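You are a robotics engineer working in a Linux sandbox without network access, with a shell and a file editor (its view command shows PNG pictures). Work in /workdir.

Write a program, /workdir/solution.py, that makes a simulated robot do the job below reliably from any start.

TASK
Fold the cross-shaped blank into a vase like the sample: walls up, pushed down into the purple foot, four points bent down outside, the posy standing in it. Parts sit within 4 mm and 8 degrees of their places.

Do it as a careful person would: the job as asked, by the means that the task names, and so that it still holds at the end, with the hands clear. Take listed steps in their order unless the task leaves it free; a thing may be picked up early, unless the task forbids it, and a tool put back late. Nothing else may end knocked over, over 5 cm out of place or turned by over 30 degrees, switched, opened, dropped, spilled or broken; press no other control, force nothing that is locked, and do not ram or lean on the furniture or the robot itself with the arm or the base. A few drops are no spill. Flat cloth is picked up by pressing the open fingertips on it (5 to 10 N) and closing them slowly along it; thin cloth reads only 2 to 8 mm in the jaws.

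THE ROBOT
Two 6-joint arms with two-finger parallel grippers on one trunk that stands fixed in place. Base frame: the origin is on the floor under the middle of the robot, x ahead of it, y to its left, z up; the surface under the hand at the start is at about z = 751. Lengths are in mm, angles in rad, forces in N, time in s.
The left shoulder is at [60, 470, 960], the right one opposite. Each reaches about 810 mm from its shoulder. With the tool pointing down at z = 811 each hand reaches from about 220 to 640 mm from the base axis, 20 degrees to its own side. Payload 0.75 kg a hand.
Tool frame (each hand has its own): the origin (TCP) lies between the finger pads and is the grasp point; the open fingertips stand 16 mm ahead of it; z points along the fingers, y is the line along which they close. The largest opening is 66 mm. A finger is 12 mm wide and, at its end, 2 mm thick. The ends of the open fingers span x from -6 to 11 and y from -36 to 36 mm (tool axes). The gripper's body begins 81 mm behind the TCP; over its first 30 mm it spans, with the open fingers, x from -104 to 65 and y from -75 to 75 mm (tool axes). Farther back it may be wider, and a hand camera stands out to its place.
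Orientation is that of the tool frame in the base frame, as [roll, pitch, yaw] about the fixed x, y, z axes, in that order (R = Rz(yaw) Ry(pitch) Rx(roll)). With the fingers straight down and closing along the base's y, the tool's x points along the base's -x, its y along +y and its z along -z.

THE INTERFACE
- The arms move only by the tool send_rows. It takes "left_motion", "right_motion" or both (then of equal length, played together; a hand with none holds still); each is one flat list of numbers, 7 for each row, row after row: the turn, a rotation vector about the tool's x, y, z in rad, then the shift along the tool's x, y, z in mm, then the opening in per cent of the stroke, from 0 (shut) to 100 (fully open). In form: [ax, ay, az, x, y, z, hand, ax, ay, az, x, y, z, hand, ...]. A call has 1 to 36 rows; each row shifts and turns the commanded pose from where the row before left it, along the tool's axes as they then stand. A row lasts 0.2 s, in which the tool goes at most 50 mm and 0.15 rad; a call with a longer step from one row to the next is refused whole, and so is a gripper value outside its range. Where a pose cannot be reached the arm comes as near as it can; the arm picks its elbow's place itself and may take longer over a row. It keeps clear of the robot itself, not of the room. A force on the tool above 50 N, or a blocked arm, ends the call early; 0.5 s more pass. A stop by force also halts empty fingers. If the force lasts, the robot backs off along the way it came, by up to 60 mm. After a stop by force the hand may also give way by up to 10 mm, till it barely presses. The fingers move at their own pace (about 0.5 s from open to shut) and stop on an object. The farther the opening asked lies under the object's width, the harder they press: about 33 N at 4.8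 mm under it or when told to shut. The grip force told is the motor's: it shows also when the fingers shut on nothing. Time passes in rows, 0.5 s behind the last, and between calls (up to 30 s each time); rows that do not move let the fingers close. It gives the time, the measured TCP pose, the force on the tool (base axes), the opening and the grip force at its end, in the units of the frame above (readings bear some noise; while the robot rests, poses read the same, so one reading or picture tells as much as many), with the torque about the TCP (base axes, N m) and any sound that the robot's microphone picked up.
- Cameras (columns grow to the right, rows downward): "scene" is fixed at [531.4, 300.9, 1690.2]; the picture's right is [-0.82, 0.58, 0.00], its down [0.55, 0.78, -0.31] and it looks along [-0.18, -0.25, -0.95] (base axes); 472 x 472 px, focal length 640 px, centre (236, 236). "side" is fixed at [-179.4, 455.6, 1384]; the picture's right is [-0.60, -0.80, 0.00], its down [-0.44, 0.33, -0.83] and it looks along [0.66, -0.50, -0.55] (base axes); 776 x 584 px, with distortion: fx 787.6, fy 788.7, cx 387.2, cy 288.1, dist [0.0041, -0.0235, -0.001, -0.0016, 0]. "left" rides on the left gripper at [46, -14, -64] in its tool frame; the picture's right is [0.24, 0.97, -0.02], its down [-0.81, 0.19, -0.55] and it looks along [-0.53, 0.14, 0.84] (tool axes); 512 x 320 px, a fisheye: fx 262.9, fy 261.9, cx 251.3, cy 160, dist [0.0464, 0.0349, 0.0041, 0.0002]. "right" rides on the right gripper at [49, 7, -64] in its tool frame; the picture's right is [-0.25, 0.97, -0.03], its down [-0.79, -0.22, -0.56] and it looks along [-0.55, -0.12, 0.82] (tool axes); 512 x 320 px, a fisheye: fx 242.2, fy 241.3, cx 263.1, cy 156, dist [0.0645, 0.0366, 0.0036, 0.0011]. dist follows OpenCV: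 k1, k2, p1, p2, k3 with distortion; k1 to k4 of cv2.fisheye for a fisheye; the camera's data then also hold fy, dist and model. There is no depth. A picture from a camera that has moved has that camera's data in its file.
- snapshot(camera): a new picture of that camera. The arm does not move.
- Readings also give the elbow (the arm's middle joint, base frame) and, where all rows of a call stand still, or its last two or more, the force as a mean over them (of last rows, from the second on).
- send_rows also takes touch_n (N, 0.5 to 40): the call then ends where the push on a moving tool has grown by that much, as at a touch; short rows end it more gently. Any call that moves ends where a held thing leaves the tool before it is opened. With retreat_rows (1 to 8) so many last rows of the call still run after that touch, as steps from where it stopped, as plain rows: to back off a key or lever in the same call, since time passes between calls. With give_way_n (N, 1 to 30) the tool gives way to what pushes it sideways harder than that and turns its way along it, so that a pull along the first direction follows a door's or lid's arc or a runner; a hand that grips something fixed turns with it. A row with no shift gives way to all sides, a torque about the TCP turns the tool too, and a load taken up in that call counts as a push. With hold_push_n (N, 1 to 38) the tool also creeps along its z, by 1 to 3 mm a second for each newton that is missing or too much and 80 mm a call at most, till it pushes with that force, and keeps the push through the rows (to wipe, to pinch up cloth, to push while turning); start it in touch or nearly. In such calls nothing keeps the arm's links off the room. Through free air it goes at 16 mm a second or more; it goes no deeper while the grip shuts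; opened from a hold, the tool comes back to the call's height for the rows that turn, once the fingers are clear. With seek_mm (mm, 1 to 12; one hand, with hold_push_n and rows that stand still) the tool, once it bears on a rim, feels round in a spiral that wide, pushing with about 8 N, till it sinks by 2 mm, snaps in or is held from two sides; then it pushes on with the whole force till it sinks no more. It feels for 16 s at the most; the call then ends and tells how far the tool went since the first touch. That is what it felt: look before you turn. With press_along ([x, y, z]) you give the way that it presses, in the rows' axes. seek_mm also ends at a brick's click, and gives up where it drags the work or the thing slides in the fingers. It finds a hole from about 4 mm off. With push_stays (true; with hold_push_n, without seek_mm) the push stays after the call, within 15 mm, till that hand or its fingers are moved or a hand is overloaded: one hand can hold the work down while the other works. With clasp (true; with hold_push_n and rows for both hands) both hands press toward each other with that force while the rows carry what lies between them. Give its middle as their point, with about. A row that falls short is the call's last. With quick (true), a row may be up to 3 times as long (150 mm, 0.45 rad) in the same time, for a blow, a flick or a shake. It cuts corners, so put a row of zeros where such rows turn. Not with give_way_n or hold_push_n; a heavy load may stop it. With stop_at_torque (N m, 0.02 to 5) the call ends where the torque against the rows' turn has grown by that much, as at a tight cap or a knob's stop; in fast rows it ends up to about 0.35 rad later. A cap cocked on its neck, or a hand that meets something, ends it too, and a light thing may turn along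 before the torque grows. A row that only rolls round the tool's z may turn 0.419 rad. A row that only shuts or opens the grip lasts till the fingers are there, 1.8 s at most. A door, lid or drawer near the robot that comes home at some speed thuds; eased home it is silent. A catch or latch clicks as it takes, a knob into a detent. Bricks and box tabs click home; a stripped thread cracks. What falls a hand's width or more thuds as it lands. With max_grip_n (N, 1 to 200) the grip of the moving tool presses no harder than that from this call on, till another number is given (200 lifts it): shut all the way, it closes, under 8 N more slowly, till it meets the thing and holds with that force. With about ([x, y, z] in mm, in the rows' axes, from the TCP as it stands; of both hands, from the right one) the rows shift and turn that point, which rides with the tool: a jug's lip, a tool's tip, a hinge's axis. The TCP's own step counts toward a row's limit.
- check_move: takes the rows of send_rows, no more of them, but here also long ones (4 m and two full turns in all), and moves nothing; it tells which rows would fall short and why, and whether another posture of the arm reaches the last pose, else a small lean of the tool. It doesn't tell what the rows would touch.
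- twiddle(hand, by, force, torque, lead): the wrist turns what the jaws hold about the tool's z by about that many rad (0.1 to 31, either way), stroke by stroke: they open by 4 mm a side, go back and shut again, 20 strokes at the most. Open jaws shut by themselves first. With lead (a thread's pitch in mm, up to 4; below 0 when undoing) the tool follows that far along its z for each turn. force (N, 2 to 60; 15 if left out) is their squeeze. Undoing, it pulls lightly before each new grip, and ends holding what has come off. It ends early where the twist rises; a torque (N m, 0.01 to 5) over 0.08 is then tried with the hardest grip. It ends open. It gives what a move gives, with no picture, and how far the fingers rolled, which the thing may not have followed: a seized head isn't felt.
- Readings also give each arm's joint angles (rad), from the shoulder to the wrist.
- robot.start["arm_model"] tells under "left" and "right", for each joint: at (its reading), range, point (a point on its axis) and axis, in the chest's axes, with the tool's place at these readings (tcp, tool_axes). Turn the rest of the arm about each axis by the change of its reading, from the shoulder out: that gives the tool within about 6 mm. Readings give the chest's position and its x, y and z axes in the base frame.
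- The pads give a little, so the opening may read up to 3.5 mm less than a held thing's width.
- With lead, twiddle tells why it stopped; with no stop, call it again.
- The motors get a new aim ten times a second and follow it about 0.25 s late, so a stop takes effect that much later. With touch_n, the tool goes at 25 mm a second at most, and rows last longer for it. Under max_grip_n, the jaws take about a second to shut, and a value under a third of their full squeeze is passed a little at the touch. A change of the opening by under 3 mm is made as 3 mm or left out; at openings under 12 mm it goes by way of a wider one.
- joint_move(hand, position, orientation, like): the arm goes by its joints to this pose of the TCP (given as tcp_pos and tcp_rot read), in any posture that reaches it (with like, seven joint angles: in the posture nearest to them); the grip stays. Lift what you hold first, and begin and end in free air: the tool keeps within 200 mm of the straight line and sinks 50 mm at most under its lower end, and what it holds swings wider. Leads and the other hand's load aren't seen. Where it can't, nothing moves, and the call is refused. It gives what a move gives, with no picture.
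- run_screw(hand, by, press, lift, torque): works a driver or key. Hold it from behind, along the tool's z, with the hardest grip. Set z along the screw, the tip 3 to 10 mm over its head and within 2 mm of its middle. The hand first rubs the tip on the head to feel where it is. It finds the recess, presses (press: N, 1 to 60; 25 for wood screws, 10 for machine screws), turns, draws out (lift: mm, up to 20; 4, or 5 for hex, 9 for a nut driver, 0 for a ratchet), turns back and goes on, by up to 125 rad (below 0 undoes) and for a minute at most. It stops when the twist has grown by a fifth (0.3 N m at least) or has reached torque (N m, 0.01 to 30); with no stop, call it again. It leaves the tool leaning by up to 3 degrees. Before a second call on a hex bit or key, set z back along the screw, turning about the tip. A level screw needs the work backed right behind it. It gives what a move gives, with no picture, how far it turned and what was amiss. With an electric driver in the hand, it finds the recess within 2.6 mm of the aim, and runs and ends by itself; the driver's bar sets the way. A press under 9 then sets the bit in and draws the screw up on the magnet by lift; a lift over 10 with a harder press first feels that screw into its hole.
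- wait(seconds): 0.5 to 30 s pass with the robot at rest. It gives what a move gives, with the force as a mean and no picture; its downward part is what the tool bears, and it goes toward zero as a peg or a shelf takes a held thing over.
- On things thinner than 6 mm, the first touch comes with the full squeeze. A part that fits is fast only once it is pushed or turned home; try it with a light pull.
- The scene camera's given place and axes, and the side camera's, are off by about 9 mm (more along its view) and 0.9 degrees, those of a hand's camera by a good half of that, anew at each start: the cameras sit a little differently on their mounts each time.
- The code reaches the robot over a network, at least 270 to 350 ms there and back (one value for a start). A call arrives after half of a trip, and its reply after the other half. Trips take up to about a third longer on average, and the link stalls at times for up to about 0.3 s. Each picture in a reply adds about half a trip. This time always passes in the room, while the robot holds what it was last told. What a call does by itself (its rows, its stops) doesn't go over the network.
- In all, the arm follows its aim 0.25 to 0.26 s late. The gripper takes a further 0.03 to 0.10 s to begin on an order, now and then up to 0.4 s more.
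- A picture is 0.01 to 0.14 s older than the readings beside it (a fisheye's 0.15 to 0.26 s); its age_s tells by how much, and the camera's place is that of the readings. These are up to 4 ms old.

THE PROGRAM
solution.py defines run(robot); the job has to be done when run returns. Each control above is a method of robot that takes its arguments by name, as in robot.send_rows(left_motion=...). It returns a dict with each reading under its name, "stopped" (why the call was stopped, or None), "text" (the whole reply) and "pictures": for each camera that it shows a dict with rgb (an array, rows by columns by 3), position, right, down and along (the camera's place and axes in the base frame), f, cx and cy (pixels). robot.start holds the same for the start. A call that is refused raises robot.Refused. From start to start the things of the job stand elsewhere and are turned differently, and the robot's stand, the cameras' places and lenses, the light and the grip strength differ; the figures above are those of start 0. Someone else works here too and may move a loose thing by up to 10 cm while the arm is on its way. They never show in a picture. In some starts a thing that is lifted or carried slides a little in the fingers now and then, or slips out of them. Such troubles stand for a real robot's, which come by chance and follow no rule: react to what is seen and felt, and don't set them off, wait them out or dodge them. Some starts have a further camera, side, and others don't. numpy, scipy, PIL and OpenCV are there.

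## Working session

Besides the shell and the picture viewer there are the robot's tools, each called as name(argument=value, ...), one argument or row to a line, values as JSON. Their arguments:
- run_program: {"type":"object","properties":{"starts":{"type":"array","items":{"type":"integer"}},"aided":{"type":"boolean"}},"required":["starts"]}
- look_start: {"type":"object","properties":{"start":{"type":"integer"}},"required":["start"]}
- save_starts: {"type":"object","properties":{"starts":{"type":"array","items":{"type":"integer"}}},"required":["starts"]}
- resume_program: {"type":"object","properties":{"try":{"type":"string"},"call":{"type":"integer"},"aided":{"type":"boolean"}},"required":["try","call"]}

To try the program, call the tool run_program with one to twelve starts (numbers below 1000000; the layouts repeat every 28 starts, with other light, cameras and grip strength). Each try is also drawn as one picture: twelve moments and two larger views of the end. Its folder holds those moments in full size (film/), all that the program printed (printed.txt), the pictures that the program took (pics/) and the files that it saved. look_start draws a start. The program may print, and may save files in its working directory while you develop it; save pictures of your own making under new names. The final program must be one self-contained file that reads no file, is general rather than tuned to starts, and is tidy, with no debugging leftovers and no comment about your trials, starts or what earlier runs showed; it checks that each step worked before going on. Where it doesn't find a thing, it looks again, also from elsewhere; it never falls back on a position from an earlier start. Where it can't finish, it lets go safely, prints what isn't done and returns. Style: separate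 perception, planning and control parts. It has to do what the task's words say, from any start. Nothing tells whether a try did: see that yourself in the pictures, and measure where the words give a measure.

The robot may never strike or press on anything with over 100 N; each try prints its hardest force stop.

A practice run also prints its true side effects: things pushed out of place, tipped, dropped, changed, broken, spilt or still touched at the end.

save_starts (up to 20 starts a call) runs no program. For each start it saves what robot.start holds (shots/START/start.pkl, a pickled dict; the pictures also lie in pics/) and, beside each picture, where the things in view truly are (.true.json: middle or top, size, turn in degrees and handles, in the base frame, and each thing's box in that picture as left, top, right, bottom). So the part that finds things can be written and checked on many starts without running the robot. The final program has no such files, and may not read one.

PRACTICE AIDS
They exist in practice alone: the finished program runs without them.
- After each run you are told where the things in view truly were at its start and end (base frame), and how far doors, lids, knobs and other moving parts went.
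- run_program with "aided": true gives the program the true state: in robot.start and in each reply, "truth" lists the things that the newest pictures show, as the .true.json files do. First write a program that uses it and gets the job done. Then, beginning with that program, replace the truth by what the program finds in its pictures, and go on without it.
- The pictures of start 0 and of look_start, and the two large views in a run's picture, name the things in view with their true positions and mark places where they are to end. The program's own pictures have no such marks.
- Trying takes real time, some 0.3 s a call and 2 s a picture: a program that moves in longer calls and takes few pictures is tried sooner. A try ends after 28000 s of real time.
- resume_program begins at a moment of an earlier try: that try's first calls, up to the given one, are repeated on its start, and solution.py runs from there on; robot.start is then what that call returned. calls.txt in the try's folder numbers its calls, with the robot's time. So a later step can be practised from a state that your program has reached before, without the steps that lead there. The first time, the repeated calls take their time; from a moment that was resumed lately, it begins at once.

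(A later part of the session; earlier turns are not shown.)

```bash
cd /workdir && cat src/40_control.py src/50_plan.py
```

```text
# ======================================================================================
# Control
# ======================================================================================

class Arm:
    """One arm. It takes true tool poses and makes up for reading errors and joint friction."""

    FRICTION = np.array([0.33, 0.58, 0.55, 0.15, 0.13, 0.3]) * DEG
    MAX_ROWS = 36

    def __init__(self, rig, side):
        self.rig, self.side = rig, side
        start = rig.robot.start
        self.command = read_pose(start, side)
        picture = start["pictures"].get(side) or rig.picture(side)
        self.camera = HandCamera(side, compose(invert(self.command), told_pose(picture)))
        self.opening = min(self.gap, FULL_GAP)
        # How far each joint's command must lead its reading to move it down (0) or up (1).
        self.lead = np.array([-self.FRICTION, self.FRICTION])
        self.give = np.zeros(6)

    @property
    def gap(self):
        return self.rig.reading[self.side + "_finger_gap"]

    def readings(self):
        coarse = np.delete(self.rig.reading[self.side + "_joint angles"], 2) * JOINT_SIGNS[self.side]
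        if abs(coarse[4]) < 0.1:
            return coarse
        return joint_angles(self.side, read_pose(self.rig.reading, self.side), coarse)

    def joints(self):
        return self.readings() + self.camera.joint_error.value

    def pose(self):
        return tool_pose(self.side, self.joints())

    def strain(self):
        """Each joint's command less its reading."""
        readings = self.readings()
        return joint_angles(self.side, self.command, readings) - readings

    def send(self, commands, openings, **options):
        """Play motor poses as rows."""
        rows = []
        for command, opening in zip(commands, openings):
            shift, rot = compose(invert(self.command), command)
            pieces = int(max(length(shift) / 48, length(turn_vector(rot)) / 0.145)) + 1
            for left in range(pieces, 0, -1):
                step = blend(self.command, command, 1 / left)
                shift, rot = compose(invert(self.command), step)
                rows.append([*turn_vector(rot), *shift, np.clip(100 * opening / FULL_GAP, 0, 100)])
                self.command = step
            self.command, self.opening = command, opening
        for first in range(0, len(rows), self.MAX_ROWS):
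            motion = [float(x) for row in rows[first:first + self.MAX_ROWS] for x in row]
            reply = self.rig.call("send_rows", **{self.side + "_motion": motion}, **options)
            if reply["stopped"] or "out of reach" in reply["text"]:
                self.command = read_pose(reply, self.side)
                raise Setback(f"the {self.side} arm stopped: {reply['stopped'] or 'out of reach'}")

    def drive(self, postures, openings=None, learn=False, push=0.0):
        """Go through true postures, one to a row, with each command leading by the friction."""
        before = self.readings()
        wanted = np.array(postures) - self.camera.joint_error.value
        lead, turning_point = np.clip(self.strain() - self.give, *self.lead), before.copy()
        self.give = joint_give(self.side, postures[-1], -push * UP)
        way, run = np.zeros(6, int), np.zeros(6)
        commands = []
        for q in wanted:
            step = np.where(np.abs(q - turning_point) > 0.04 * DEG, q - turning_point, 0)
            moving = step != 0
            run = np.where(step * run < 0, step, run + step)
            way[moving], turning_point[moving] = step[moving] > 0, q[moving]
            lead[moving] = self.lead[way, np.arange(6)][moving]
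            if not commands:
                commands.append(tool_pose(self.side, before + lead + self.give))
            commands.append(tool_pose(self.side, turning_point + lead + self.give))
        openings = [self.opening] * len(wanted) if openings is None else list(openings)
        self.send(commands, [self.opening] + openings)
        if learn:
            short = np.clip(turning_point - self.readings(), -0.5 * DEG, 0.5 * DEG) * (run != 0)
            self.lead += 0.4 * short
            self.lead[way, np.arange(6)] += 0.45 * short
            band = np.clip((self.lead[1] - self.lead[0]) / 2, 0.4 * self.FRICTION, 1.8 * self.FRICTION)
            self.lead = self.lead.mean(0) + np.array([-band, band])

    def follow(self, steps, speed=60.0, learn=False):
        """Move straight through (pose, opening) steps, at `speed` mm a second, easing into the last."""
        poses, openings = zip(*in_between([(self.pose(), self.opening), *steps], 0.2 * speed))
        postures = [self.joints()]
        for pose in poses[1:]:
            postures.append(joint_angles(self.side, pose, postures[-1]))
        if min(joint_room(q) for q in postures) < min(joint_room(postures[0]), 0) - 0.06:
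            raise Setback(f"the way of the {self.side} arm leads out of its reach")
        self.drive(eased(postures), eased(openings), learn)

    def settle(self, pose, tolerance=0.8):
        """Correct the tool in free air until it is at the pose."""
        for _ in range(5):
            position, rot = self.pose()
            if length(position - pose[0]) < tolerance and length(turn_vector(rot.T @ pose[1])) < tolerance * DEG:
                break
            self.drive([joint_angles(self.side, pose, self.joints())], learn=True)

    def move(self, pose, speed=60.0, tolerance=0.8):
        self.follow([(pose, self.opening)], speed, learn=True)
        self.settle(pose, tolerance)

    def sink(self, pose, limit):
        """Go down toward a pose in short steps, pushing harder (up to `limit` N) where it is held up."""
        push = 0.0
        for _ in range(60):
            height = self.pose()[0][2]
            if height < pose[0][2] + 0.5 or push > limit:
                break
            lower = shifted(pose, max(height - 2 - pose[0][2], 0) * UP)
            self.drive([joint_angles(self.side, lower, self.joints())], push=push)
            gone = height - self.pose()[0][2]
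            push = push + 2.5 if gone < 1 else max(push - 1.5 * (gone > 3.5), 0)

    def back_off(self, distance):
        """Draw the tool back along its fingers, as far as the joints allow."""
        start, path = self.pose(), [self.joints()]
        for way in np.arange(10, distance + 1, 10):
            path.append(np.clip(joint_angles(self.side, backed(start, way), path[-1]), JOINT_MIN, JOINT_MAX))
        self.drive(eased(path))

    def swing(self, *postures, pace=1.0):
        """Move by the joints through free air."""
        path = [self.joints()]
        for goal in postures:
            for q in [*wrist_crossing(path[-1], goal), goal]:
                shift = length(tool_pose(self.side, q)[0] - tool_pose(self.side, path[-1])[0])
                rows = int(max(shift / 35, np.abs(q - path[-1]).max() / 0.13) / pace) + 1
                path += list(np.linspace(path[-1], q, rows + 1)[1:])
        self.drive(eased(path))

    def grip(self, opening, force=None, rows=3):
        options = {} if force is None else {"max_grip_n": force}
        self.send([self.command] * rows, [opening] * rows, **options)

    def look(self):
        view = View(self.camera, self.rig.picture(self.side), self.readings(), self.gap)
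        FINGERS.mask(view)
        return view


def wrist_crossing(a, b):
    """Waypoints that keep the rolling joints still while the wrist passes through straight."""
    if a[4] * b[4] >= 0:
        return []
    straight, band = a[4] / (a[4] - b[4]), 0.2 / abs(a[4] - b[4])
    ends = [a + np.clip(straight + side * band, 0, 1) * (b - a) for side in (-1, 1)]
    for q in ends:
        q[3::2] = (a + straight * (b - a))[3::2]
    return ends


def eased(path):
    """A path without its first point, and with its last step spread over three rows."""
    last = path[-1] - path[-2]
    return list(path[1:-1]) + [path[-1] - share * last for share in (0.4, 0.1, 0.0)]


class Rig:
    """The robot with its arms and cameras."""

    def __init__(self, robot):
        self.robot, self.reading = robot, robot.start
        self.arms = {side: Arm(self, side) for side in SIDES}
        self.cameras = [FixedCamera(name) for name in ("scene", "side")
                        if name == "scene" or name in robot.start["pictures"]]

    def call(self, control, **arguments):
        try:
            self.reading = getattr(self.robot, control)(**arguments)
        except self.robot.Refused as refusal:
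            raise Setback(f"{control} was refused: {refusal}") from refusal
        return self.reading

    def picture(self, name):
        return self.robot.snapshot(camera=name)["pictures"][name]

    def overviews(self):
        """New views from the cameras in the room, with the arms marked in them."""
        views = [View(camera, self.picture(camera.name)) for camera in self.cameras]
        for view, arm in itertools.product(views, self.arms.values()):
            view.hide(place(arm.pose(), hand_points(arm.gap)), 13)
            view.hide(link_points(arm.side, arm.joints()), 27)
        return views


# ======================================================================================
# Planning: free space
# ======================================================================================

Obstacle = namedtuple("Obstacle", "distance margin", defaults=[25])


def block(pose, low, high):
    """Distance function of a box that spans from `low` to `high` in a pose's axes."""
    middle, half = np.add(low, high) / 2, np.subtract(high, low) / 2

    def distance(points):
        beyond = np.abs(unplace(pose, points) - middle) - half
        return length(np.maximum(beyond, 0)) + np.minimum(beyond.max(-1), 0)
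    return distance


def column(pose, radius, low, high):
    """Distance function of a cylinder round a pose's z axis."""
    def distance(points):
        local = unplace(pose, points)
        beyond = np.stack([length(local[..., :2]) - radius,
                           np.abs(local[..., 2] - (low + high) / 2) - (high - low) / 2], -1)
        return length(np.maximum(beyond, 0)) + np.minimum(beyond.max(-1), 0)
    return distance


TRUNK = Obstacle(block(ORIGIN, [-500, -900, 0], [160, 900, 870]))
ALL_THINGS = Obstacle(block(ORIGIN, [0, -900, 0], [900, 900, TABLE_HEIGHT + 225]))


def bulk(thing):
    """Distance functions of a thing's parts."""
    pose = thing.pose()
    if isinstance(thing, Card):
        return [block(compose(pose, frame), [*panel.min(0)[:2], -1], [*panel.max(0)[:2], 1])
                for frame, panel in zip(thing.frames(), thing.corners)]
    if isinstance(thing, Posy):
        return [column(pose, Posy.RADIUS, 0, 95), column(pose, 8, 0, Posy.HEIGHT),
                *(column((thing.world(flower), pose[1]), 19, -17, 15) for flower in Posy.FLOWERS)]
    if isinstance(thing, Sample):
        return [column(pose, 60, 0, 155), column(pose, 10, 0, Sample.HEIGHT)]
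    return [column(pose, 43, 0, Foot.HEIGHT)]


def obstacles(scene, *but):
    """Distance functions of all that a hand must keep clear of."""
    def nearest(parts):
        return lambda points: np.min([part(points) for part in parts], axis=0)

    board = scene.board.pose()
    others = block(board, [Board.HALF[0] + 70, -900, -100], [900, 900, 120])
    found = [TRUNK, Obstacle(block(board, [-900, -900, -100], [900, 900, -Board.THICKNESS]), 6),
             Obstacle(block(board, [*-Board.HALF, -100], [*Board.HALF, 0]), 6),
             Obstacle(column((scene.stand, board[1]), 1.3 * Board.STAND_HALF, -100, -2), 6),
             # Other things stand beyond the board: a place to be shunned, but not forbidden.
             Obstacle(lambda points: np.maximum(20 + others(points) / 5, 8))]
    for thing in (*scene.loose, scene.sample):
        if not thing.position.any():
            found.append(Obstacle(block(board, [-150, -340, 0], [150, 340, Sample.HEIGHT])))
        elif thing not in but:
            found.append(Obstacle(nearest(bulk(thing))))
    return found


def clearances(hindrances, points):
    return np.array([obstacle.distance(points).min() for obstacle in hindrances])


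def hand_axes(spin, lean=0.0, toward=0.0):
    """Fingers down with the camera's side at bearing `spin`, leaning to point `toward` a bearing."""
    return turn(lean * heading(toward - QUARTER)) @ tool_axes(-UP, heading(spin - QUARTER))


def rest_posture(side):
    return joint_angles(side, (SHOULDER[side] + [230, 0, 110], hand_axes(np.pi)))


class Space:
    """The free space of one arm among obstacles."""

    def __init__(self, side, hindrances, gap=FULL_GAP):
        self.side, self.hindrances, self.gap = side, hindrances, gap

    def clearances(self, postures, gaps=None):
        """The least distance from each obstacle over some postures."""
        points = [link_points(self.side, q) for q in postures]
        points += [place(tool_pose(self.side, q), hand_points(gap))
                   for q, gap in zip(postures, gaps or itertools.repeat(self.gap))]
        return clearances(self.hindrances, np.concatenate(points))

    def postures(self, poses, first):
        """Joint angles along poses, or None where one is out of reach or the wrist would flip."""
        path = [first]
        for pose in poses:
            path.append(joint_angles(self.side, pose, path[-1]))
            if joint_room(path[-1]) < 0 or path[-1][4] * np.sign(first[4]) < 0.2:
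                return None
        return path[1:]

    def raised(self, q):
        """Postures ever higher above a posture, drawn back toward the shoulder where need be."""
        position, rot = tool_pose(self.side, q)
        path = []
        for rise in (50, 110, 180, 260):
            for back in (0, 25, 50, 90, 140):
                higher = joint_angles(self.side, (position + rise * UP - back * heading(q[0]), rot), q)
                higher[3:] = np.clip(higher, JOINT_MIN, JOINT_MAX)[3:]
                if joint_room(higher) >= 0:
                    path.append(higher)
                    break
        return path

    def route(self, start, goal):
        """The lowest way between two postures that keeps clear of the obstacles."""
        def leg(a, b):
            key = a.tobytes(), b.tobytes()
            if key not in known:
                known[key] = self.clearances(np.linspace(a, b, int(np.abs(b - a).max() / 0.05) + 2)).min()
            return known[key]

        known = {}
        ups, downs = self.raised(start), self.raised(goal)
        at_start, at_goal = (min(0.8 * self.clearances([q]).min() - 2, 25) for q in (start, goal))
        ways = []
        for i, j in sorted(itertools.product(range(len(ups) + 1), range(len(downs) + 1)), key=sum):
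            way = [start] + ups[:i] + downs[:j][::-1] + [goal]
            spare = min(leg(a, b) - min(at_start if n < max(i, 1) else 25, at_goal if n > i - (j == 0) else 25)
                        for n, (a, b) in enumerate(zip(way, way[1:])))
            if spare >= 0:
                return way[1:]
            ways.append((spare, way[1:]))
        spare, way = max(ways, key=lambda entry: entry[0])
        if spare < -12:
            raise Setback(f"the {self.side} arm finds no free way")
        return way


Plan = namedtuple("Plan", "side posture motion")


def best_plan(motions, hindrances):
    """Of some motions, the one that an arm does with the most room to spare, or None."""
    best, least = None, np.inf
    margins = np.array([obstacle.margin for obstacle in hindrances])
    for motion, side in itertools.product(sorted(motions, key=lambda motion: motion.cost), SIDES):
        space, steps = Space(side, hindrances), motion.steps()
        for first in both_postures(side, steps[0][0]):
            if motion.cost >= least or not space.postures([pose for pose, _ in steps], first):
                continue
            poses, gaps = zip(*in_between(steps, 35))
            path = space.postures(poses, first)
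            if not path:
                continue
            cost = (motion.cost + ramp(min(map(joint_room, path)), 0.3, 0) ** 2
                    + ramp(min(abs(q[4]) for q in path), 0.55, 0.2) ** 2)
            if cost < least:
                spare = space.clearances(path, gaps)
                cost += 3 * (ramp(spare, margins, 0) ** 2).sum()
                if cost < least and spare.min() > 2:
                    best, least = Plan(side, path[0], motion), cost
    return best


def viewpoints(arm, hindrances, target, distances):
    """Free postures from which the hand's camera sees a point just above the fingertips."""
    eye, rot = arm.camera.mount()
    sight, space, found = rot @ unit([0, -0.12, 1]), Space(arm.side, hindrances), []
    leans = [(0, 0)] + [(lean * DEG, toward * DEG) for lean in (25, 50) for toward in range(0, 360, 45)]
    for distance, spin, lean in itertools.product(distances, np.arange(0, 360, 30) * DEG, leans):
        axes = hand_axes(spin, *lean)
        q = joint_angles(arm.side, (target - axes @ (eye + distance * sight), axes))
        if joint_room(q) > 0 and q[4] > 0.4 and (axes @ sight)[2] < -0.5 and space.clearances([q]).min() > 25:
            found.append(q)
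    return found


def best_viewpoint(arm, scene, thing, earlier):
    """A posture near the present one that shows a thing freely, and from another side than earlier views."""
    target = thing.world(thing.MIDDLE)
    screens = [part for other in (scene.posy, scene.sample) for part in bulk(other)
               if length((other.position - target)[:2]) > 40]

    def cost(q):
        eye = compose(tool_pose(arm.side, q), arm.camera.mount())[0]
        way, line = unit(eye - target), np.linspace(target, eye, 10)
        return (np.abs(q - arm.joints()).max() + 4 * abs(way[2] - 0.75)
                + 3 * max([ramp(screen(line).min(), 45, 0) for screen in screens], default=0)
                + 4 * sum(ramp(way @ unit(view.pose()[0] - target), 0.55, 1) for view in earlier))

    return min(viewpoints(arm, obstacles(scene), target, (thing.VIEW_DISTANCE,)), key=cost, default=None)


def most_varied(postures, count):
    """A few postures far from each other, in the order of a short tour from a middling one."""
    weights = np.array([2, 2, 2, 1, 1.3, 0.6])
    postures = np.array(postures)
    chosen = [postures[length((postures - np.median(postures, axis=0)) * weights).argmin()]]
    while len(chosen) < min(count, len(postures)):
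        chosen.append(postures[np.min([length((postures - q) * weights) for q in chosen], 0).argmax()])
    tour = [chosen.pop(0)]
    while chosen:
        tour.append(chosen.pop(int(np.argmin([np.abs(q - tour[-1]).max() for q in chosen]))))
    return tour
```

```bash
cd /workdir && cat src/55_motions.py
```

```text
# ======================================================================================
# Planning: the motions of the job
#
# A motion holds lists of (tool pose, opening) steps, and a cost that ranks it among its like.
# ======================================================================================

WALL_CREASED, POINT_BENT = 45 * DEG, 95 * DEG

Grasp = namedtuple("Grasp", "pose opening approach force gaps cost")
Grasp.__doc__ = "A tool pose in a thing's axes; how to come to it; the gaps that show it is held."


def fingertips_at(point, axes):
    return point - axes @ FINGERTIP, axes


def wall_hold(roll, skew):
    """The tool's pose in the axes of a wall that it pinches."""
    return fingertips_at(np.array([46.5, 0, 0]), rot_z(skew) @ tool_axes([-1, 0, 0], roll * UP))


def wall_grasps(card):
    return [Grasp(compose(Card.wall_frame(wall, angle), wall_hold(roll, skew)), 34, 75, 200, (-1, 2), 2 * abs(skew))
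            for wall, angle in enumerate(card.walls) if angle > 25 * DEG
            for roll in (1, -1) for skew in np.array([0, 20, -20]) * DEG]


def rim_grasps():
    holds = [(fingertips_at([31.5, 0, 23], rot_y(-7 * DEG) @ rot_x(lean) @ tool_axes(-UP, [roll, 0, 0])), lean)
             for roll in (1, -1) for lean in np.array([0, 20, -20, 40, -40]) * DEG]
    return [Grasp(compose((np.zeros(3), rot_z(wall * QUARTER)), hold), 26, 45, 15, (1, 13), abs(lean))
            for hold, lean in holds for wall in range(4)]


def leaf_grasps(leans, across=0.0):
    """Grasps of the posy's leaf above the flowers: by its faces, or (a quarter turn across) by its edges."""
    return [Grasp(backed(fingertips_at(149 * UP, rot_z(across) @ rot_y(lean) @ tool_axes(-UP, [0, roll, 0])), -8),
                  24 + 8 * across, 55, 15 + 10 * abs(lean), (0.8, 17), abs(lean) + 0.3 * across)
            for roll in (1, -1) for lean in np.array(leans) * DEG]


def stump_grasps(posy):
    """Grasps from above of a posy that lies."""
    along = bearing(posy.pose()[1][:, 2])
    holds = [(backed(fingertips_at(posy.world(22 * UP), hand_axes(along + half, lean, along)), -9), lean)
             for half in (0, np.pi) for lean in np.array([0, 15, 30, 45]) * DEG]
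    return [Grasp(compose(invert(posy.pose()), hold), FULL_GAP, 60, 20, (38, 50), lean) for hold, lean in holds]


class Carry:
    """Take a thing by a grasp, move it through a list of poses and let go of it."""

    def __init__(self, grasp, path, cost=0.0):
        self.grasp, self.path, self.cost = grasp, path, grasp.cost + cost

    def steps(self):
        poses = [compose(pose, self.grasp.pose) for pose in self.path]
        poses = [backed(poses[0], self.grasp.approach), *poses, backed(poses[-1], self.grasp.approach)]
        return [(pose, self.grasp.opening) for pose in poses]


def carry_path(scene, thing, goal):
    """Poses of a thing from where it is, straight up, across as low as is free, and down to a goal."""
    start, hindrances = thing.pose(), obstacles(scene, thing)
    for height in max(start[0][2], goal[0][2]) + np.arange(12, 220, 8):
        ends = [(shifted(pose, (height - pose[0][2]) * UP), 0) for pose in (start, goal)]
        across = [pose for pose, _ in in_between(ends, 20)]
        points = np.concatenate([place(pose, thing.hull()) for pose in across])
        if clearances(hindrances, points).min() >= 8:
            break
    return [start, *across, goal]


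def plan_carry(scene, thing, grasps, goals):
    """The best way to bring a thing to one of some (pose, cost) goals."""
    paths = [(carry_path(scene, thing, pose), cost) for pose, cost in goals]
    return best_plan([Carry(grasp, *path) for grasp in grasps for path in paths], obstacles(scene, thing))


def upright_goals(position, yaw, twists):
    return [((position, rot_z(yaw + twist)), 0.4 * abs(twist)) for twist in np.array(twists) * DEG]


def plan_foot_move(scene, position):
    """The best way to move the foot; a corner toward the nearer shoulder eases the work on it."""
    shoulder = min(SHOULDER.values(), key=lambda point: apart(point, position))
    twist = np.clip(wrap(bearing(shoulder - position) + 45 * DEG - scene.foot.yaw, QUARTER), -15 * DEG, 15 * DEG)
    return plan_carry(scene, scene.foot, rim_grasps(), upright_goals(position, scene.foot.yaw + twist, [0]))


def plan_posy_move(scene, position):
    """The best way to stand the posy at a position; if it lies too far off, to lay it nearer first."""
    posy = scene.posy
    goals = upright_goals(position, posy.yaw, range(-120, 121, 30))
    if posy.lean < 30 * DEG:
        return plan_carry(scene, posy, leaf_grasps(range(-60, 61, 15)), goals)
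    leans = (-75, -60, -45, 45, 60, 75)
    return (plan_carry(scene, posy, leaf_grasps(leans) + leaf_grasps(leans, QUARTER), goals)
            or plan_carry(scene, posy, stump_grasps(posy), nearer_beds(scene)))


def nearer_beds(scene):
    """Free poses in which a lying posy has its leaf well within reach."""
    posy, beds = scene.posy, []
    others = [part for thing in (scene.foot, scene.card, scene.sample) for part in bulk(thing)]
    for spot in scene.floor(posy.position + grid(range(-120, 121, 30), range(-120, 121, 30), [0])):
        for twist in np.arange(-90, 91, 15) * DEG:
            pose = spot + (Posy.RADIUS + 1) * UP, rot_z(twist) @ posy.pose()[1]
            points = place(pose, posy.hull())
            room = min(min(part(points).min() for part in others), apart(points, scene.stand).min() - 35)
            if room > 25 and unplace(scene.board.pose(), points)[:, 0].min() > -Board.HALF[0]:
                reach = min(apart(place(pose, 210 * UP), point) for point in SHOULDER.values())
                beds.append((pose, (max(reach, 500) - 500 - min(scene.board.margin(points).min(), 0)) / 50))
    return sorted(beds, key=lambda bed: bed[1])[:12]


class Fold:
    """Pinch a wall, crease it beyond upright over the stand, and turn the blank by `twist`."""

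    def __init__(self, scene, wall, roll, skew, top, twist):
        card, hold = scene.card, wall_hold(roll, skew)
        out = card.yaw + wall * QUARTER

        def under(radius, height, pitch, gap=FULL_GAP):
            """The lower fingertip at a radius and a height from the blank's middle."""
            slope = rot_z(out) @ rot_y(-pitch * DEG)
            tip = card.position + radius * heading(out) + height * UP + gap / 2 * slope[:, 2]
            return fingertips_at(tip, slope @ hold[1]), gap

        def holding(angle, rise, yaw=0.0):
            base = scene.stand + rise * UP, rot_z(card.yaw + yaw)
            return compose(compose(base, Card.wall_frame(wall, angle * DEG)), hold), 0

        if card.walls[wall] < 18 * DEG:
            start = 20
            self.reach = [under(150, 20, 30), under(145, -15, 28), under(115, -18, 25), under(70, -18, 22)]
            self.close = [under(70, -3, 20), under(70, 10, 18, 50), under(70, 18, 15, 14)]
        else:
            start = max(card.walls[wall] / DEG, 24)
            pinch = compose(compose(card.pose(), Card.wall_frame(wall, start * DEG)), hold)
            self.reach, self.close = [(backed(pinch, 80), 40), (pinch, 40)], [(pinch, 20)]
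        self.crease = [holding(angle, max(0, 16 - 0.4 * angle)) for angle in np.linspace(start, top, 8)]
        self.ease = [holding(top - 8 + share * (76 - top), 2, share * twist) for share in np.linspace(0, 1, 8)]
        self.leave = [(self.ease[-1][0], 56), (backed(self.ease[-1][0], 80), 56)]
        self.wall, self.result = wall, (scene.stand, rot_z(card.yaw + twist))
        self.cost = 1.5 * abs(skew) + 0.1 * abs(twist)

    def steps(self):
        return self.reach + self.close + self.crease + self.ease + self.leave


def handy_bearing(scene):
    """The way that a flat wall should face to be taken: about toward the board's free end."""
    shoulder = min(SHOULDER.values(), key=lambda point: apart(point, scene.stand))
    along = scene.board.yaw + QUARTER
    free_end = along + np.pi * (heading(along) @ (scene.stand - scene.board.position) < 0)
    in_reach = bearing(shoulder - scene.stand) - np.sign(shoulder[1]) * 48 * DEG
    return free_end + 0.5 * wrap(in_reach - free_end)


def plan_fold(scene, walls):
    """The best way to crease one of some walls that leaves another one handy."""
    facing = wrap(scene.card.yaw + np.arange(4) * QUARTER - handy_bearing(scene))
    motions = []
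    for wall, twist in itertools.product(walls, np.arange(-105, 106, 15) * DEG):
        amiss = min((abs(wrap(facing[other] + twist)) for other in walls if other != wall), default=0)
        top = 105 if scene.card.walls[wall] < 30 * DEG else 115
        for roll, skew in itertools.product((1, -1), np.array([0, 15, -15, 30, -30]) * DEG):
            if abs(facing[wall]) < 100 * DEG:
                motions.append(Fold(scene, wall, roll, skew, top, twist))
                motions[-1].cost += 8 * amiss ** 2
    return best_plan(motions, obstacles(scene, scene.card))


def plan_return_to_stand(scene, walls):
    """The best way to put the blank on its stand with one of some walls handy."""
    goals = [goal for wall in walls
             for goal in upright_goals(scene.stand + UP, handy_bearing(scene) - wall * QUARTER, [0, 15, -15])]
    return plan_carry(scene, scene.card, wall_grasps(scene.card), goals)


def plan_setting(scene):
    """The best way to set the creased blank into the mouth of the foot."""
    yaw = scene.card.yaw + wrap(scene.foot.yaw - scene.card.yaw, QUARTER)
    goals = upright_goals(scene.foot.position + 31 * UP, yaw, [0, 90, -90])
    return plan_carry(scene, scene.card, wall_grasps(scene.card), goals)


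class Press:
    """Push the blank's base down into the foot with shut fingers, to a height above its underside."""

    def __init__(self, scene, spin, depth):
        def at(height):
            return fingertips_at(scene.foot.position + height * UP, hand_axes(spin))

        base = scene.card.position[2] - scene.foot.position[2]
        self.above, self.near, self.bottom = at(base + 120), at(base + 6), at(depth)
        self.cost = 0.0

    def steps(self):
        return [(self.above, 0), (self.bottom, 0)]


def plan_press(scene, offset, depth):
    """The best way to press with the hand turned by `offset` against the walls."""
    motions = [Press(scene, scene.foot.yaw + offset + k * QUARTER, depth) for k in range(4)]
    return best_plan(motions, obstacles(scene, scene.card, scene.foot))


class Bend:
    """Spread a point outward while the other finger braces the far wall, then pinch it to its wall."""

    def __init__(self, card, wall, roll, slant, lean):
        crease = place(compose(card.pose(), card.frames()[4 + wall]), np.zeros(3))
        out = card.yaw + wall * QUARTER

        def at(beyond, above, gap, tilt=0):
            """The outer fingertip so far beyond and above the crease."""
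            axes = hand_axes(out + roll * QUARTER, tilt * DEG, out) @ rot_y(lean)
            tip = crease + beyond * heading(out) + above * UP + 23 * lean * heading(out + roll * QUARTER)
            return fingertips_at(tip - roll * gap / 2 * axes[:, 1], axes), gap

        self.enter = [at(-22, 50, 14), at(-22, 4, 14, slant)]
        self.spread = [at(-9, slant / 2, 40, slant), at(-4, slant / 2 + 1, 50, slant), at(13, slant / 2 + 3, 66, slant)]
        self.wrap = [at(14, -3, 66, 4), at(14, -4, 22), at(13, -12, 19), at(9, -20, 14), at(5, -20, 14)]
        self.leave = [at(13, -20, 30), at(24, -20, 50), at(39, -18, 66), at(39, 50, 66)]
        self.wall, self.cost = wall, 0.3 * (16 - slant) + 4 * abs(lean)

    def steps(self):
        return self.enter + self.spread + self.wrap + self.leave


def plan_bend(scene, walls):
    motions = [Bend(scene.card, *way) for way in itertools.product(walls, (1, -1), (16, 10), (0, 15 * DEG, -15 * DEG))]
    return best_plan(motions, obstacles(scene, scene.card, scene.foot))


def plan_layout(scene):
    """Places for the foot and the posy with room to work, as near as can be to where they are."""
    def choices(thing):
        spots = scene.board.world(grid(np.arange(-64, 65, 8), np.arange(-248, 249, 8), [0]))
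        spots = np.vstack([thing.position, spots])
        way = length(spots - thing.position)
        return spots, 0.05 * way + 12 * (way > 0)

    def short(spots, other, wanted):
        return np.maximum(wanted - apart(spots, other), 0)

    def beyond(spots, other, allowed):
        return np.maximum(apart(spots, other) - allowed, 0)

    card, foot, posy = scene.card, scene.foot, scene.posy
    on_stand = 131 if card.walls.min() < WALL_CREASED else 40 if scene.in_foot(card) else 115
    feet, foot_cost = choices(foot)
    foot_cost += (2 * np.maximum(36 - scene.board.margin(feet), 0) + short(feet, scene.stand, on_stand + 52)
                  + 0.5 * short(feet, scene.sample.position, 175))
    posies, posy_cost = choices(posy)
    posy_cost += short(posies, scene.stand, on_stand + 38) + short(posies, scene.sample.position, 125)
    foot_cost[1:] += 1e6 * scene.in_foot(card)
    posy_cost[0] += 1e6 * (posy.lean > 30 * DEG)
    feet = feet[:, None]
    reach = np.min([beyond(feet, point, 530) + beyond(posies, point, 650) for point in SHOULDER.values()], axis=0)
    in_the_way = np.minimum(short(feet, posy.position, 110), short(posies, foot.position, 110))
    cost = foot_cost[:, None] + posy_cost + reach + in_the_way + 0.7 * short(feet, posies, 165)
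    i, j = np.unravel_index(cost.argmin(), cost.shape)
    return feet[i, 0], posies[j]
```

```bash
cd /workdir && cat src/60_skills.py src/70_job.py; cat dev/rec.py dev/full.py sim.py par.sh notes.sh
```

```text
# ======================================================================================
# Skills: looking, reaching and carrying
# ======================================================================================

class Worker:
    """Joins perception, planning and control."""

    def __init__(self, robot):
        self.rig = Rig(robot)
        self.scene, self.calibrated = None, False
        self.last_alarm = ORIGIN

    def hindrances(self):
        return obstacles(self.scene) if self.scene else [TRUNK, ALL_THINGS]

    def swing_to(self, arm, posture):
        if np.abs(posture - arm.joints()).max() > 0.03:
            arm.swing(*Space(arm.side, self.hindrances(), arm.opening).route(arm.joints(), posture))

    def park(self, but=None):
        for arm in self.rig.arms.values():
            if arm is not but:
                self.swing_to(arm, rest_posture(arm.side))

    def travel(self, arm, posture, opening):
        """Bring one arm to a posture in free air, with the other out of the way."""
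        self.park(but=arm)
        arm.opening = min(arm.opening, opening)
        self.swing_to(arm, posture)
        if abs(opening - arm.gap) > 3:
            arm.grip(opening)

    def view_from(self, arm, posture):
        self.travel(arm, posture, FULL_GAP)
        return arm.look()

    def tour(self, arm, target, distances, count):
        """Views of a point from several very different postures."""
        for posture in most_varied(viewpoints(arm, self.hindrances(), target, distances), count):
            yield self.view_from(arm, posture)

    def half_of_board(self, arm):
        """The middle of the board's half on an arm's side."""
        return min(self.scene.board.world([[0, 100, 30], [0, -100, 30]]),
                   key=lambda point: length(point - SHOULDER[arm.side]))

    def first_views(self):
        """Views in which to seek the board: from the room, and then from high up by the hands."""
        yield from self.rig.overviews()
        for arm in self.rig.arms.values():
            yield from self.tour(arm, np.array([400, SHOULDER[arm.side][1] / 4, TABLE_HEIGHT]), (480,), 3)

    def survey(self):
        """Find all things, and calibrate the cameras and arms on them."""
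        self.scene = None
        self.park()
        self.scene = next((scene for scene in map(Scene.begun_from, self.first_views()) if scene), None)
        if not self.scene:
            raise Setback("the board with the blank was not found")
        scene, calibration = self.scene, Calibration(self.scene)
        calibration.add(self.rig.overviews())
        for arm in self.rig.arms.values():
            calibration.add(self.tour(arm, self.half_of_board(arm), (350, 420), 3))
        for thing in (scene.sample, scene.foot, scene.posy):
            if not scene.locate(thing, calibration.views):
                raise Setback(f"the {thing.NAME} was not found")
        calibration.refine([scene.foot, scene.posy])
        for arm in reversed(self.rig.arms.values()):
            calibration.add(self.tour(arm, self.half_of_board(arm), (200, 270), 4))
            if calibration.count(arm.camera) < 4:
                raise Setback(f"the {arm.side} arm could not be calibrated")
        calibration.refine([])
        self.calibrated = True

    def note_changes(self, views, *but):
        """Follow up any loose thing that views no longer show in its place."""
        for thing in self.scene.loose:
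            if thing not in but and not self.scene.unmoved(thing, views):
                self.scene.doubt(thing)
                self.scene.locate(thing, views)

    def close_views(self, thing, count):
        """Views of a thing by the arm that is at work, or else by the other."""
        views = []
        for arm in sorted(self.rig.arms.values(), key=lambda arm: length(arm.pose()[0] - thing.position)):
            while len(views) < count:
                posture = best_viewpoint(arm, self.scene, thing, views)
                if posture is None:
                    break
                views.append(self.view_from(arm, posture))
        return views

    def seek(self, thing):
        """Look for a thing all over the table."""
        self.park()
        views = self.rig.overviews()
        for arm in self.rig.arms.values():
            views += self.tour(arm, self.half_of_board(arm), (350, 420), 3)
        self.note_changes(views, thing)
        if not self.scene.locate(thing, views):
            raise Setback(f"the {thing.NAME} was not found")

    def inspect(self, thing):
        """Measure a thing, and what forms one piece with it, from close by."""
        scene, things, expected = self.scene, self.scene.together(thing), thing.position
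        views = self.close_views(things[-1], 2) + self.rig.overviews()
        lost = [part for part in things if not scene.locate(part, views)]
        self.note_changes(views, *things)
        if lost:
            self.seek(lost[0])
        if length(thing.position - expected) < (10 if lost else 50):
            for part in things:
                scene.doubtful.pop(part, None)

    def refresh(self):
        """Make sure of where all things are."""
        for _ in range(8):
            if not self.scene.doubtful:
                return
            self.inspect(next(iter(self.scene.doubtful)))
        raise Setback("the things could not be measured")

    def approach(self, plan, thing):
        """Go to the start of a motion on a thing, and make sure that the thing is still there."""
        if not plan:
            raise Setback(f"neither arm has a free way to the {thing.NAME}")
        arm, (pose, opening) = self.rig.arms[plan.side], plan.motion.steps()[0]
        self.travel(arm, plan.posture, opening)
        arm.settle(pose, 2)
        views = [arm.look(), *self.rig.overviews()]
        self.note_changes(views, *self.scene.together(thing))
        if not self.scene.unmoved(thing, views) and pose_distance(thing.pose(), self.last_alarm, 30) > 3:
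            self.last_alarm = thing.pose()
            self.note_changes(views)
        if self.scene.doubtful:
            raise Setback("something was moved")
        self.scene.doubt(thing)
        return arm, plan.motion

    def carry(self, plan, thing, into=None):
        """Pick a thing up and set it down at the end of its planned path, which may lie in another thing."""
        arm, carry = self.approach(plan, thing)
        grasp, way = carry.grasp, [(pose, 0) for pose, _ in carry.steps()[1:-2]]
        arm.move(way[0][0], 40)
        arm.grip(0, grasp.force, rows=7)
        if not grasp.gaps[0] <= arm.gap <= grasp.gaps[1]:
            raise Setback(f"the fingers missed the {thing.NAME}")
        arm.follow(way[1:], 70)
        down = self.aim(arm, thing, carry, into)
        if down:
            arm.move(shifted(down, carry.path[-2][0] - carry.path[-1][0]), 30)
            arm.follow([(down, 0)], 30)
        else:
            arm.follow(way[::-1], 50)
        thing.put(carry.path[-1 if down else 0])
        arm.grip(grasp.opening, 200)
        arm.follow([(backed(arm.pose(), grasp.approach), grasp.opening)], 50)

    def aim(self, arm, thing, carry, into):
        """The tool pose that sets a held thing down, as it now sits in the hand; None if its goal has gone."""
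        scene, goal = self.scene, carry.path[-1]
        thing.put(compose(arm.pose(), invert(carry.grasp.pose)))
        views = [arm.look(), *self.rig.overviews()]
        if not scene.locate(thing, views, anywhere=False) and not scene.unmoved(thing, views):
            return None
        self.note_changes(views, thing)
        crowding = [other for other in scene.doubtful if other is not thing and apart(other.position, goal[0]) < 90]
        if into in scene.doubtful or crowding:
            return None
        return compose(goal, compose(invert(thing.pose()), arm.pose()))

    def withdraw(self):
        """Let go, draw the hands back from whatever they touch, and park the arms."""
        for arm in self.rig.arms.values():
            if self.calibrated and arm.pose()[0][2] < self.scene.board.position[2] + 270:
                arm.grip(max(arm.opening, min(arm.gap + 14, FULL_GAP)), 200)
                arm.back_off(80)
        if self.calibrated:
            self.note_changes(self.rig.overviews())
        self.park()


# ======================================================================================
# The job: each stage has a check on what was measured, and an action toward it
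# ======================================================================================

def flat_walls(scene):
    return list(np.flatnonzero(scene.card.walls < WALL_CREASED))


def upright_points(scene):
    return list(np.flatnonzero(scene.card.points < POINT_BENT))


def height_in_foot(scene, thing):
    return thing.position[2] - scene.foot.position[2]


def has_room(scene):
    if scene.in_foot(scene.posy):
        return True
    foot_place, posy_place = plan_layout(scene)
    return apart(foot_place, scene.foot.position) + apart(posy_place, scene.posy.position) == 0


def is_set(scene):
    card, foot = scene.card, scene.foot
    return (scene.in_foot(card) and apart(card.position, foot.position) < 7 and card.lean < 15 * DEG
            and abs(wrap(card.yaw - foot.yaw, QUARTER)) < 10 * DEG)


def is_seated(scene):
    return is_set(scene) and height_in_foot(scene, scene.card) < Foot.SEAT + 2.5 and scene.card.lean < 5 * DEG


def is_planted(scene):
    posy = scene.posy
    return (scene.in_foot(posy) and height_in_foot(scene, posy) < Foot.SEAT + 4
            and apart(posy.world(150 * UP), scene.foot.position) < 12)


def make_room(worker):
    """Move the foot to where it stands firm and within reach, or the posy clear of the work."""
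    scene, foot, posy = worker.scene, worker.scene.foot, worker.scene.posy
    foot_place, posy_place = plan_layout(scene)
    moves = [(apart(foot_place, posy.position), foot, foot_place, plan_foot_move),
             (apart(posy_place, foot.position), posy, posy_place, plan_posy_move)]
    for room, thing, position, planner in sorted(moves, key=lambda move: -move[0]):
        plan = room > 80 and apart(position, thing.position) > 0 and planner(scene, position)
        if plan:
            return worker.carry(plan, thing)
    raise Setback("no room could be made")


def raise_wall(worker):
    """Crease one wall so far that it stays up when it is let go."""
    scene, card = worker.scene, worker.scene.card
    plan = apart(card.position, scene.stand) < 35 and card.lean < 5 * DEG and plan_fold(scene, flat_walls(scene))
    if not plan:
        return worker.carry(plan_return_to_stand(scene, flat_walls(scene)), card)
    arm, fold = worker.approach(plan, card)
    scene.doubt(card, [fold.wall])
    arm.follow(fold.reach[1:], 50, learn=True)
    arm.follow(fold.close, 25)
    arm.grip(0, 200)
    arm.follow(fold.crease, 80)
    card.bend(fold.wall, 57 * DEG)
    worker.rig.call("wait", seconds=8)
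    arm.follow(fold.ease, 100, learn=True)
    card.put(fold.result)
    arm.grip(fold.leave[0][1])
    arm.follow(fold.leave[1:])


def set_in_foot(worker):
    worker.carry(plan_setting(worker.scene), worker.scene.card, into=worker.scene.foot)


def push_down(worker):
    """Press the base in: first with the hand across the corners, where the closing walls miss it."""
    scene, card = worker.scene, worker.scene.card
    begun = height_in_foot(scene, card) < 29 and card.walls.mean() > 73 * DEG
    offset, depth = (0, Foot.SEAT) if begun else (45 * DEG, 23)
    arm, press = worker.approach(plan_press(scene, offset, depth), card)
    arm.move(press.near)
    arm.sink(press.bottom, 15)
    card.put((scene.foot.position + depth * UP, rot_z(card.yaw)))
    card.bend(range(4), (88 if begun else 80) * DEG)
    scene.doubt(card, range(4))
    arm.follow([(press.above, 0)])


def bend_point(worker):
    """Bend one point down outside and hold it flat until its crease has set."""
    scene, card = worker.scene, worker.scene.card
    arm, bend = worker.approach(plan_bend(scene, upright_points(scene)), card)
    scene.doubt(card, [4 + bend.wall, 4 + (bend.wall + 2) % 4])
    arm.move(bend.enter[-1][0], tolerance=1.0)
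    arm.follow(bend.spread, 5)
    arm.follow(bend.wrap, 15)
    arm.grip(0, 200)
    worker.rig.call("wait", seconds=18)
    card.bend(4 + bend.wall, 107 * DEG)
    arm.grip(bend.leave[0][1])
    arm.follow(bend.leave[1:], 25)


def plant_posy(worker):
    scene = worker.scene
    seat = np.array([*(scene.card.position + scene.foot.position)[:2] / 2, scene.foot.position[2] + Foot.SEAT - 1])
    worker.carry(plan_posy_move(scene, seat), scene.posy, into=scene.foot)


Stage = namedtuple("Stage", "result done action tries")
PREPARATION = Stage("room to work", has_room, make_room, 9)
STAGES = (Stage("walls up", lambda scene: not flat_walls(scene), raise_wall, 14),
          Stage("blank set in the foot", is_set, set_in_foot, 6),
          Stage("blank pushed down", is_seated, push_down, 7),
          Stage("four points bent down", lambda scene: not upright_points(scene), bend_point, 10),
          Stage("posy standing in the vase", is_planted, plant_posy, 5))


def next_stage(scene, tried):
    """The first stage that is not done and still has tries; none that needs a blank in the foot without it."""
    for stage in (PREPARATION, *STAGES):
        if not stage.done(scene):
            if tried.count(stage) < stage.tries:
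                return stage
            if stage is not PREPARATION and not is_set(scene):
                break
    return None


def work(worker):
    """Measure, act toward the next stage, and recover from setbacks, until nothing is left to try."""
    tried = []
    for _ in range(16):
        try:
            if not worker.calibrated:
                worker.survey()
            worker.refresh()
            while stage := next_stage(worker.scene, tried):
                tried.append(stage)
                stage.action(worker)
                worker.refresh()
            return
        except Setback as setback:
            print(f"Setback: {setback}.")
            with contextlib.suppress(Setback):
                worker.withdraw()


def run(robot):
    worker = Worker(robot)
    work(worker)
    with contextlib.suppress(Setback):
        worker.park()
    missing = [stage.result for stage in STAGES if not (worker.calibrated and stage.done(worker.scene))]
    print("Not done: " + "; ".join(missing) + "." if missing else "The vase is finished.")


# ---------------- development harness
import pickle, time, traceback
_job_run = globals().get("run")
np.set_printoptions(precision=1, suppress=True, linewidth=200)
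class Rec:
    def __init__(s, robot):
        s.r = robot; s.start = robot.start; s.Refused = robot.Refused; s.log = [('start', {}, dict(robot.start))]
        s.truth = {}; s.take(robot.start); s.notes = []
    def take(s, rep):
        t = rep.get('truth') or []
        for x in (t['things'] if isinstance(t, dict) else t): s.truth[x['name']] = x
    def __getattr__(s, n):
        def f(**kw):
            rep = getattr(s.r, n)(**kw); s.log.append((n, kw, dict(rep))); s.take(rep); return rep
        return f
    def note(s, *a):
        s.notes.append(f'[{len(s.log)-1}] ' + ' '.join(str(x) for x in a))
    def save(s):
        pickle.dump(s.log, open('log.pkl', 'wb')); open('notes.txt', 'w').write('\n'.join(s.notes) + '\n')
    def state(s, tag='', cam='side'):
        if cam: s.snapshot(camera=cam)
        T = s.truth; o = tag
        for n in ('blossom vase blank', 'purple vase foot', 'paper posy'):
            t = T[n]; o += f" | {n[-5:]} {[int(x) for x in t['centre']]} y{t['yaw']:.0f} t{t['tilt']}"
        for k in ('wall', 'point'):
            o += f' | {k} ' + ' '.join(f"{T[f'blossom vase blank {w} {k}']['now']:.1f}" for w in ('front', 'right', 'back', 'left'))
        s.note(o)
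def run(robot):
    global REC
    REC = Rec(robot)
    try: experiment(REC)
    except Exception: REC.note(traceback.format_exc()); print(traceback.format_exc()[-600:])
    finally: REC.save()
job_run = _job_run
NAMES = {'blank': 'blossom vase blank', 'foot': 'purple vase foot', 'posy': 'paper posy', 'sample': 'sample vase', 'board': 'folding board'}
def against_truth(thing, T):
    t = T.get(NAMES[thing.NAME]); o = f'{thing.NAME} {thing.position.round(1).tolist()} y{thing.yaw / DEG:.0f} t{thing.lean / DEG:.1f}'
    if thing.NAME == 'blank': o += f' b{(thing.bends.value / DEG).round().astype(int).tolist()}'
    if t:
        c = thing.world({'posy': [0, -4.6, 86], 'blank': [0, 0, 0], 'board': [0, 0, 11]}.get(thing.NAME, [0, 0, t['size'][2] / 2]))
        o += f" ERR {(c - t['centre']).round(1).tolist()} y{wrap(thing.yaw - t['yaw'] * DEG, thing.PERIOD if thing.NAME != 'board' else QUARTER) / DEG:.0f} T{t['tilt']}"
        if thing.NAME == 'blank':
            k = round((thing.yaw - t['yaw'] * DEG) / QUARTER); W = np.roll(['right', 'back', 'left', 'front'], -k)
            o += ' B' + str([round(s * T.get(f'blossom vase blank {w} {p}', {'now': 999})['now']) for p, s in (('wall', 1), ('point', -1)) for w in W])
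    return o
def spy(cls, name, after, before=None):
    old = getattr(cls, name); static = isinstance(cls.__dict__[name], staticmethod)
    def new(*a, **k):
        if before: before(*a, **k)
        r = old(*a, **k); after(r, *a, **k); return r
    setattr(cls, name, staticmethod(new) if static else new)
def experiment(R):
    import builtins
    R.fits = []
    def state(s): return {t.NAME: [u.value.copy() for u in t.unknowns] for t in (s.board, s.card, s.foot, s.posy, s.sample)} | {'stand': s.stand}
    spy(View, '__init__', lambda r, v, *a, **k: setattr(v, 'call', len(R.log) - 1))
    spy(Scene, 'locate', lambda r, s, th, views, *a, **k: R.note(f'#{len(R.fits) - 1}', 'loc' if r else 'LOST', f'{s.last.support:.2f}', against_truth(th, R.truth)),
        lambda s, th, views, *a, **k: R.fits.append((state(s), th.NAME, [v.call for v in views], a, k)))
    spy(Scene, 'unmoved', lambda r, th, views: r or R.note('MOVED', against_truth(th, R.truth)))
    spy(Calibration, 'add_view', lambda r, c, v: c.last > .7 or R.note('calview', v.camera.name, round(c.last, 2)))
    def cal(r, w):
        R.note('CAL', {s: (np.round(a.camera.joint_error.value, 5).tolist(), np.round(a.camera.error.value, 5).tolist()) for s, a in w.rig.arms.items()} | {c.name: np.round(c.error.value, 5).tolist() for c in w.rig.cameras})
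        for t in (w.scene.board, w.scene.card, w.scene.foot, w.scene.posy): R.note('cal', against_truth(t, R.truth))
    spy(Worker, 'survey', cal)
    spy(Worker, 'approach', lambda r, *a, **k: R.note('AT', r[0].side, type(r[1]).__name__, (r[0].joints() / DEG).round().astype(int).tolist()))
    spy(Arm, 'grip', lambda r, a, o, *x, **k: o or R.note('shut', a.gap, a.rig.reading[a.side + '_grip_force']))
    spy(Arm, 'sink', lambda r, a, p, *x, **k: R.note('sunk', (a.pose()[0] - p[0]).round(1).tolist()))
    old = Setback.__init__
    Setback.__init__ = lambda s, m: (old(s, m), R.note('SETBACK', m))[0]
    t0 = time.process_time()
    try: job_run(R)
    finally:
        pickle.dump(R.fits, open('fits.pkl', 'wb')); R.note('cpu', round(time.process_time() - t0))
        if R.truth: R.snapshot(camera='scene'); R.state('END', 'side' if 'side' in R.start['pictures'] else None)
from lib import *
from tools import truth
def true_scene(s):
    T=truth(s);S=Scene.__new__(Scene);b=T['folding board']
    S.board=Board((np.array([*b['centre'][:2],b['foot_top_z'][0]+8]),rot_z(wrap((b['yaw']+90)*DEG,np.pi))))
    S.card,S.foot,S.posy,S.sample=Card(),Foot(),Posy(),Sample()
    z=S.board.position[2]
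    t=T['blossom vase blank'];S.card.put((np.array([*t['centre'][:2],z+30.5]),rot_z(t['yaw']*DEG)));S.stand=S.card.position
    t=T['purple vase foot'];S.foot.put((np.array([*t['centre'][:2],z]),rot_z(t['yaw']*DEG)))
    t=T['paper posy'];S.posy.put((place((np.array([*t['centre'][:2],z]),rot_z(t['yaw']*DEG)),[0,4.6,0]),rot_z(t['yaw']*DEG)))
    S.sample.put((S.board.world([51,-245,0]),S.board.pose()[1]))
    S.loose=(S.foot,S.card,S.posy);S.doubtful={}
    if s==27:
        vs=list(views_of('021_start27').values())[14:];S.posy=Posy();S.locate(S.posy,vs);S.loose=(S.foot,S.card,S.posy)
    return S
if __name__=='__main__':
  for s in map(int,sys.argv[1:]):
    S=true_scene(s);t0=time.time();o=f'{s}: '
    class W:
        scene=S
        def carry(s,P,th,into=None):
            global o
            if not P: o+=f'{th.NAME}!! ';raise Setback()
            g=P.motion.path[-1];o+=f'{th.NAME[0]}{length(g[0]-th.position):.0f}{P.side[0]}h{P.motion.path[1][0][2]-th.position[2]:.0f} ';th.put(g)
    try:
        for _ in range(5):
            if has_room(S): break
            make_room(W())
    except Setback: o+='ROOM!! '
    f,p=S.foot.position,S.posy.position
    o+=f'[fp{length(f-p):.0f} fs{length(f-S.sample.position):.0f} fc{length((f-S.stand)[:2]):.0f} r{min(length((f-SHOULDER[k])[:2]) for k in SIDES):.0f}] '
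    try:
      for _ in range(8):
        if not flat_walls(S): break
        P=plan_fold(S,flat_walls(S))
        if not P: W().carry(plan_return_to_stand(S,flat_walls(S)),S.card);continue
        m=P.motion;out=wrap(S.card.yaw+m.wall*QUARTER);y=S.card.yaw;S.card.put(m.result);sk=round(wrap(bearing(-m.close[-1][0][1][:,2])-out)/DEG)
        o+=f'{P.side[0]}{out/DEG:.0f}{"s"+str(sk) if sk else ""} ';S.card.bend(m.wall,58*DEG)
      W().carry(plan_setting(S),S.card)
    except Setback: pass
    S.card.put((S.foot.position+4*UP,rot_z(S.foot.yaw)));S.card.bend([0,1,2,3],87*DEG)
    for off in (45,0): P=plan_press(S,off*DEG,25 if off else 4);o+=P.side[0] if P else 'PRESS!!'
    for w in range(4): P=plan_bend(S,[w]);o+=P.side[0]+'*'*int(P.motion.cost>0) if P else 'BEND!!'
    S.card.bend([4,5,6,7],108*DEG)
    P=plan_posy_move(S,S.card.position);o+=f' posy {P.side[0]} h{P.motion.path[1][0][2]-S.board.position[2]:.0f} l{P.motion.grasp.cost/DEG:.0f}' if P else ' POSY!!'
    print(o,f'{time.time()-t0:.0f}s',flush=True)
export OMP_NUM_THREADS=1 OPENBLAS_NUM_THREADS=1; (python $1 0 1 2 3 4 5 6 7 8 9 10 11 12 13 > /tmp/a.txt 2>&1 & python $1 14 15 16 45 18 19 20 21 22 23 24 25 26 27 > /tmp/b.txt 2>&1; wait); cat /tmp/a.txt /tmp/b.txt
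d=$(ls -d /workdir/runs/$1* | tail -1); grep -v '\] CAL' $d/notes.txt | sed 's/  */ /g; s/\[ /[/g; s/,//g; s/-0\.0\b/0/g'
```

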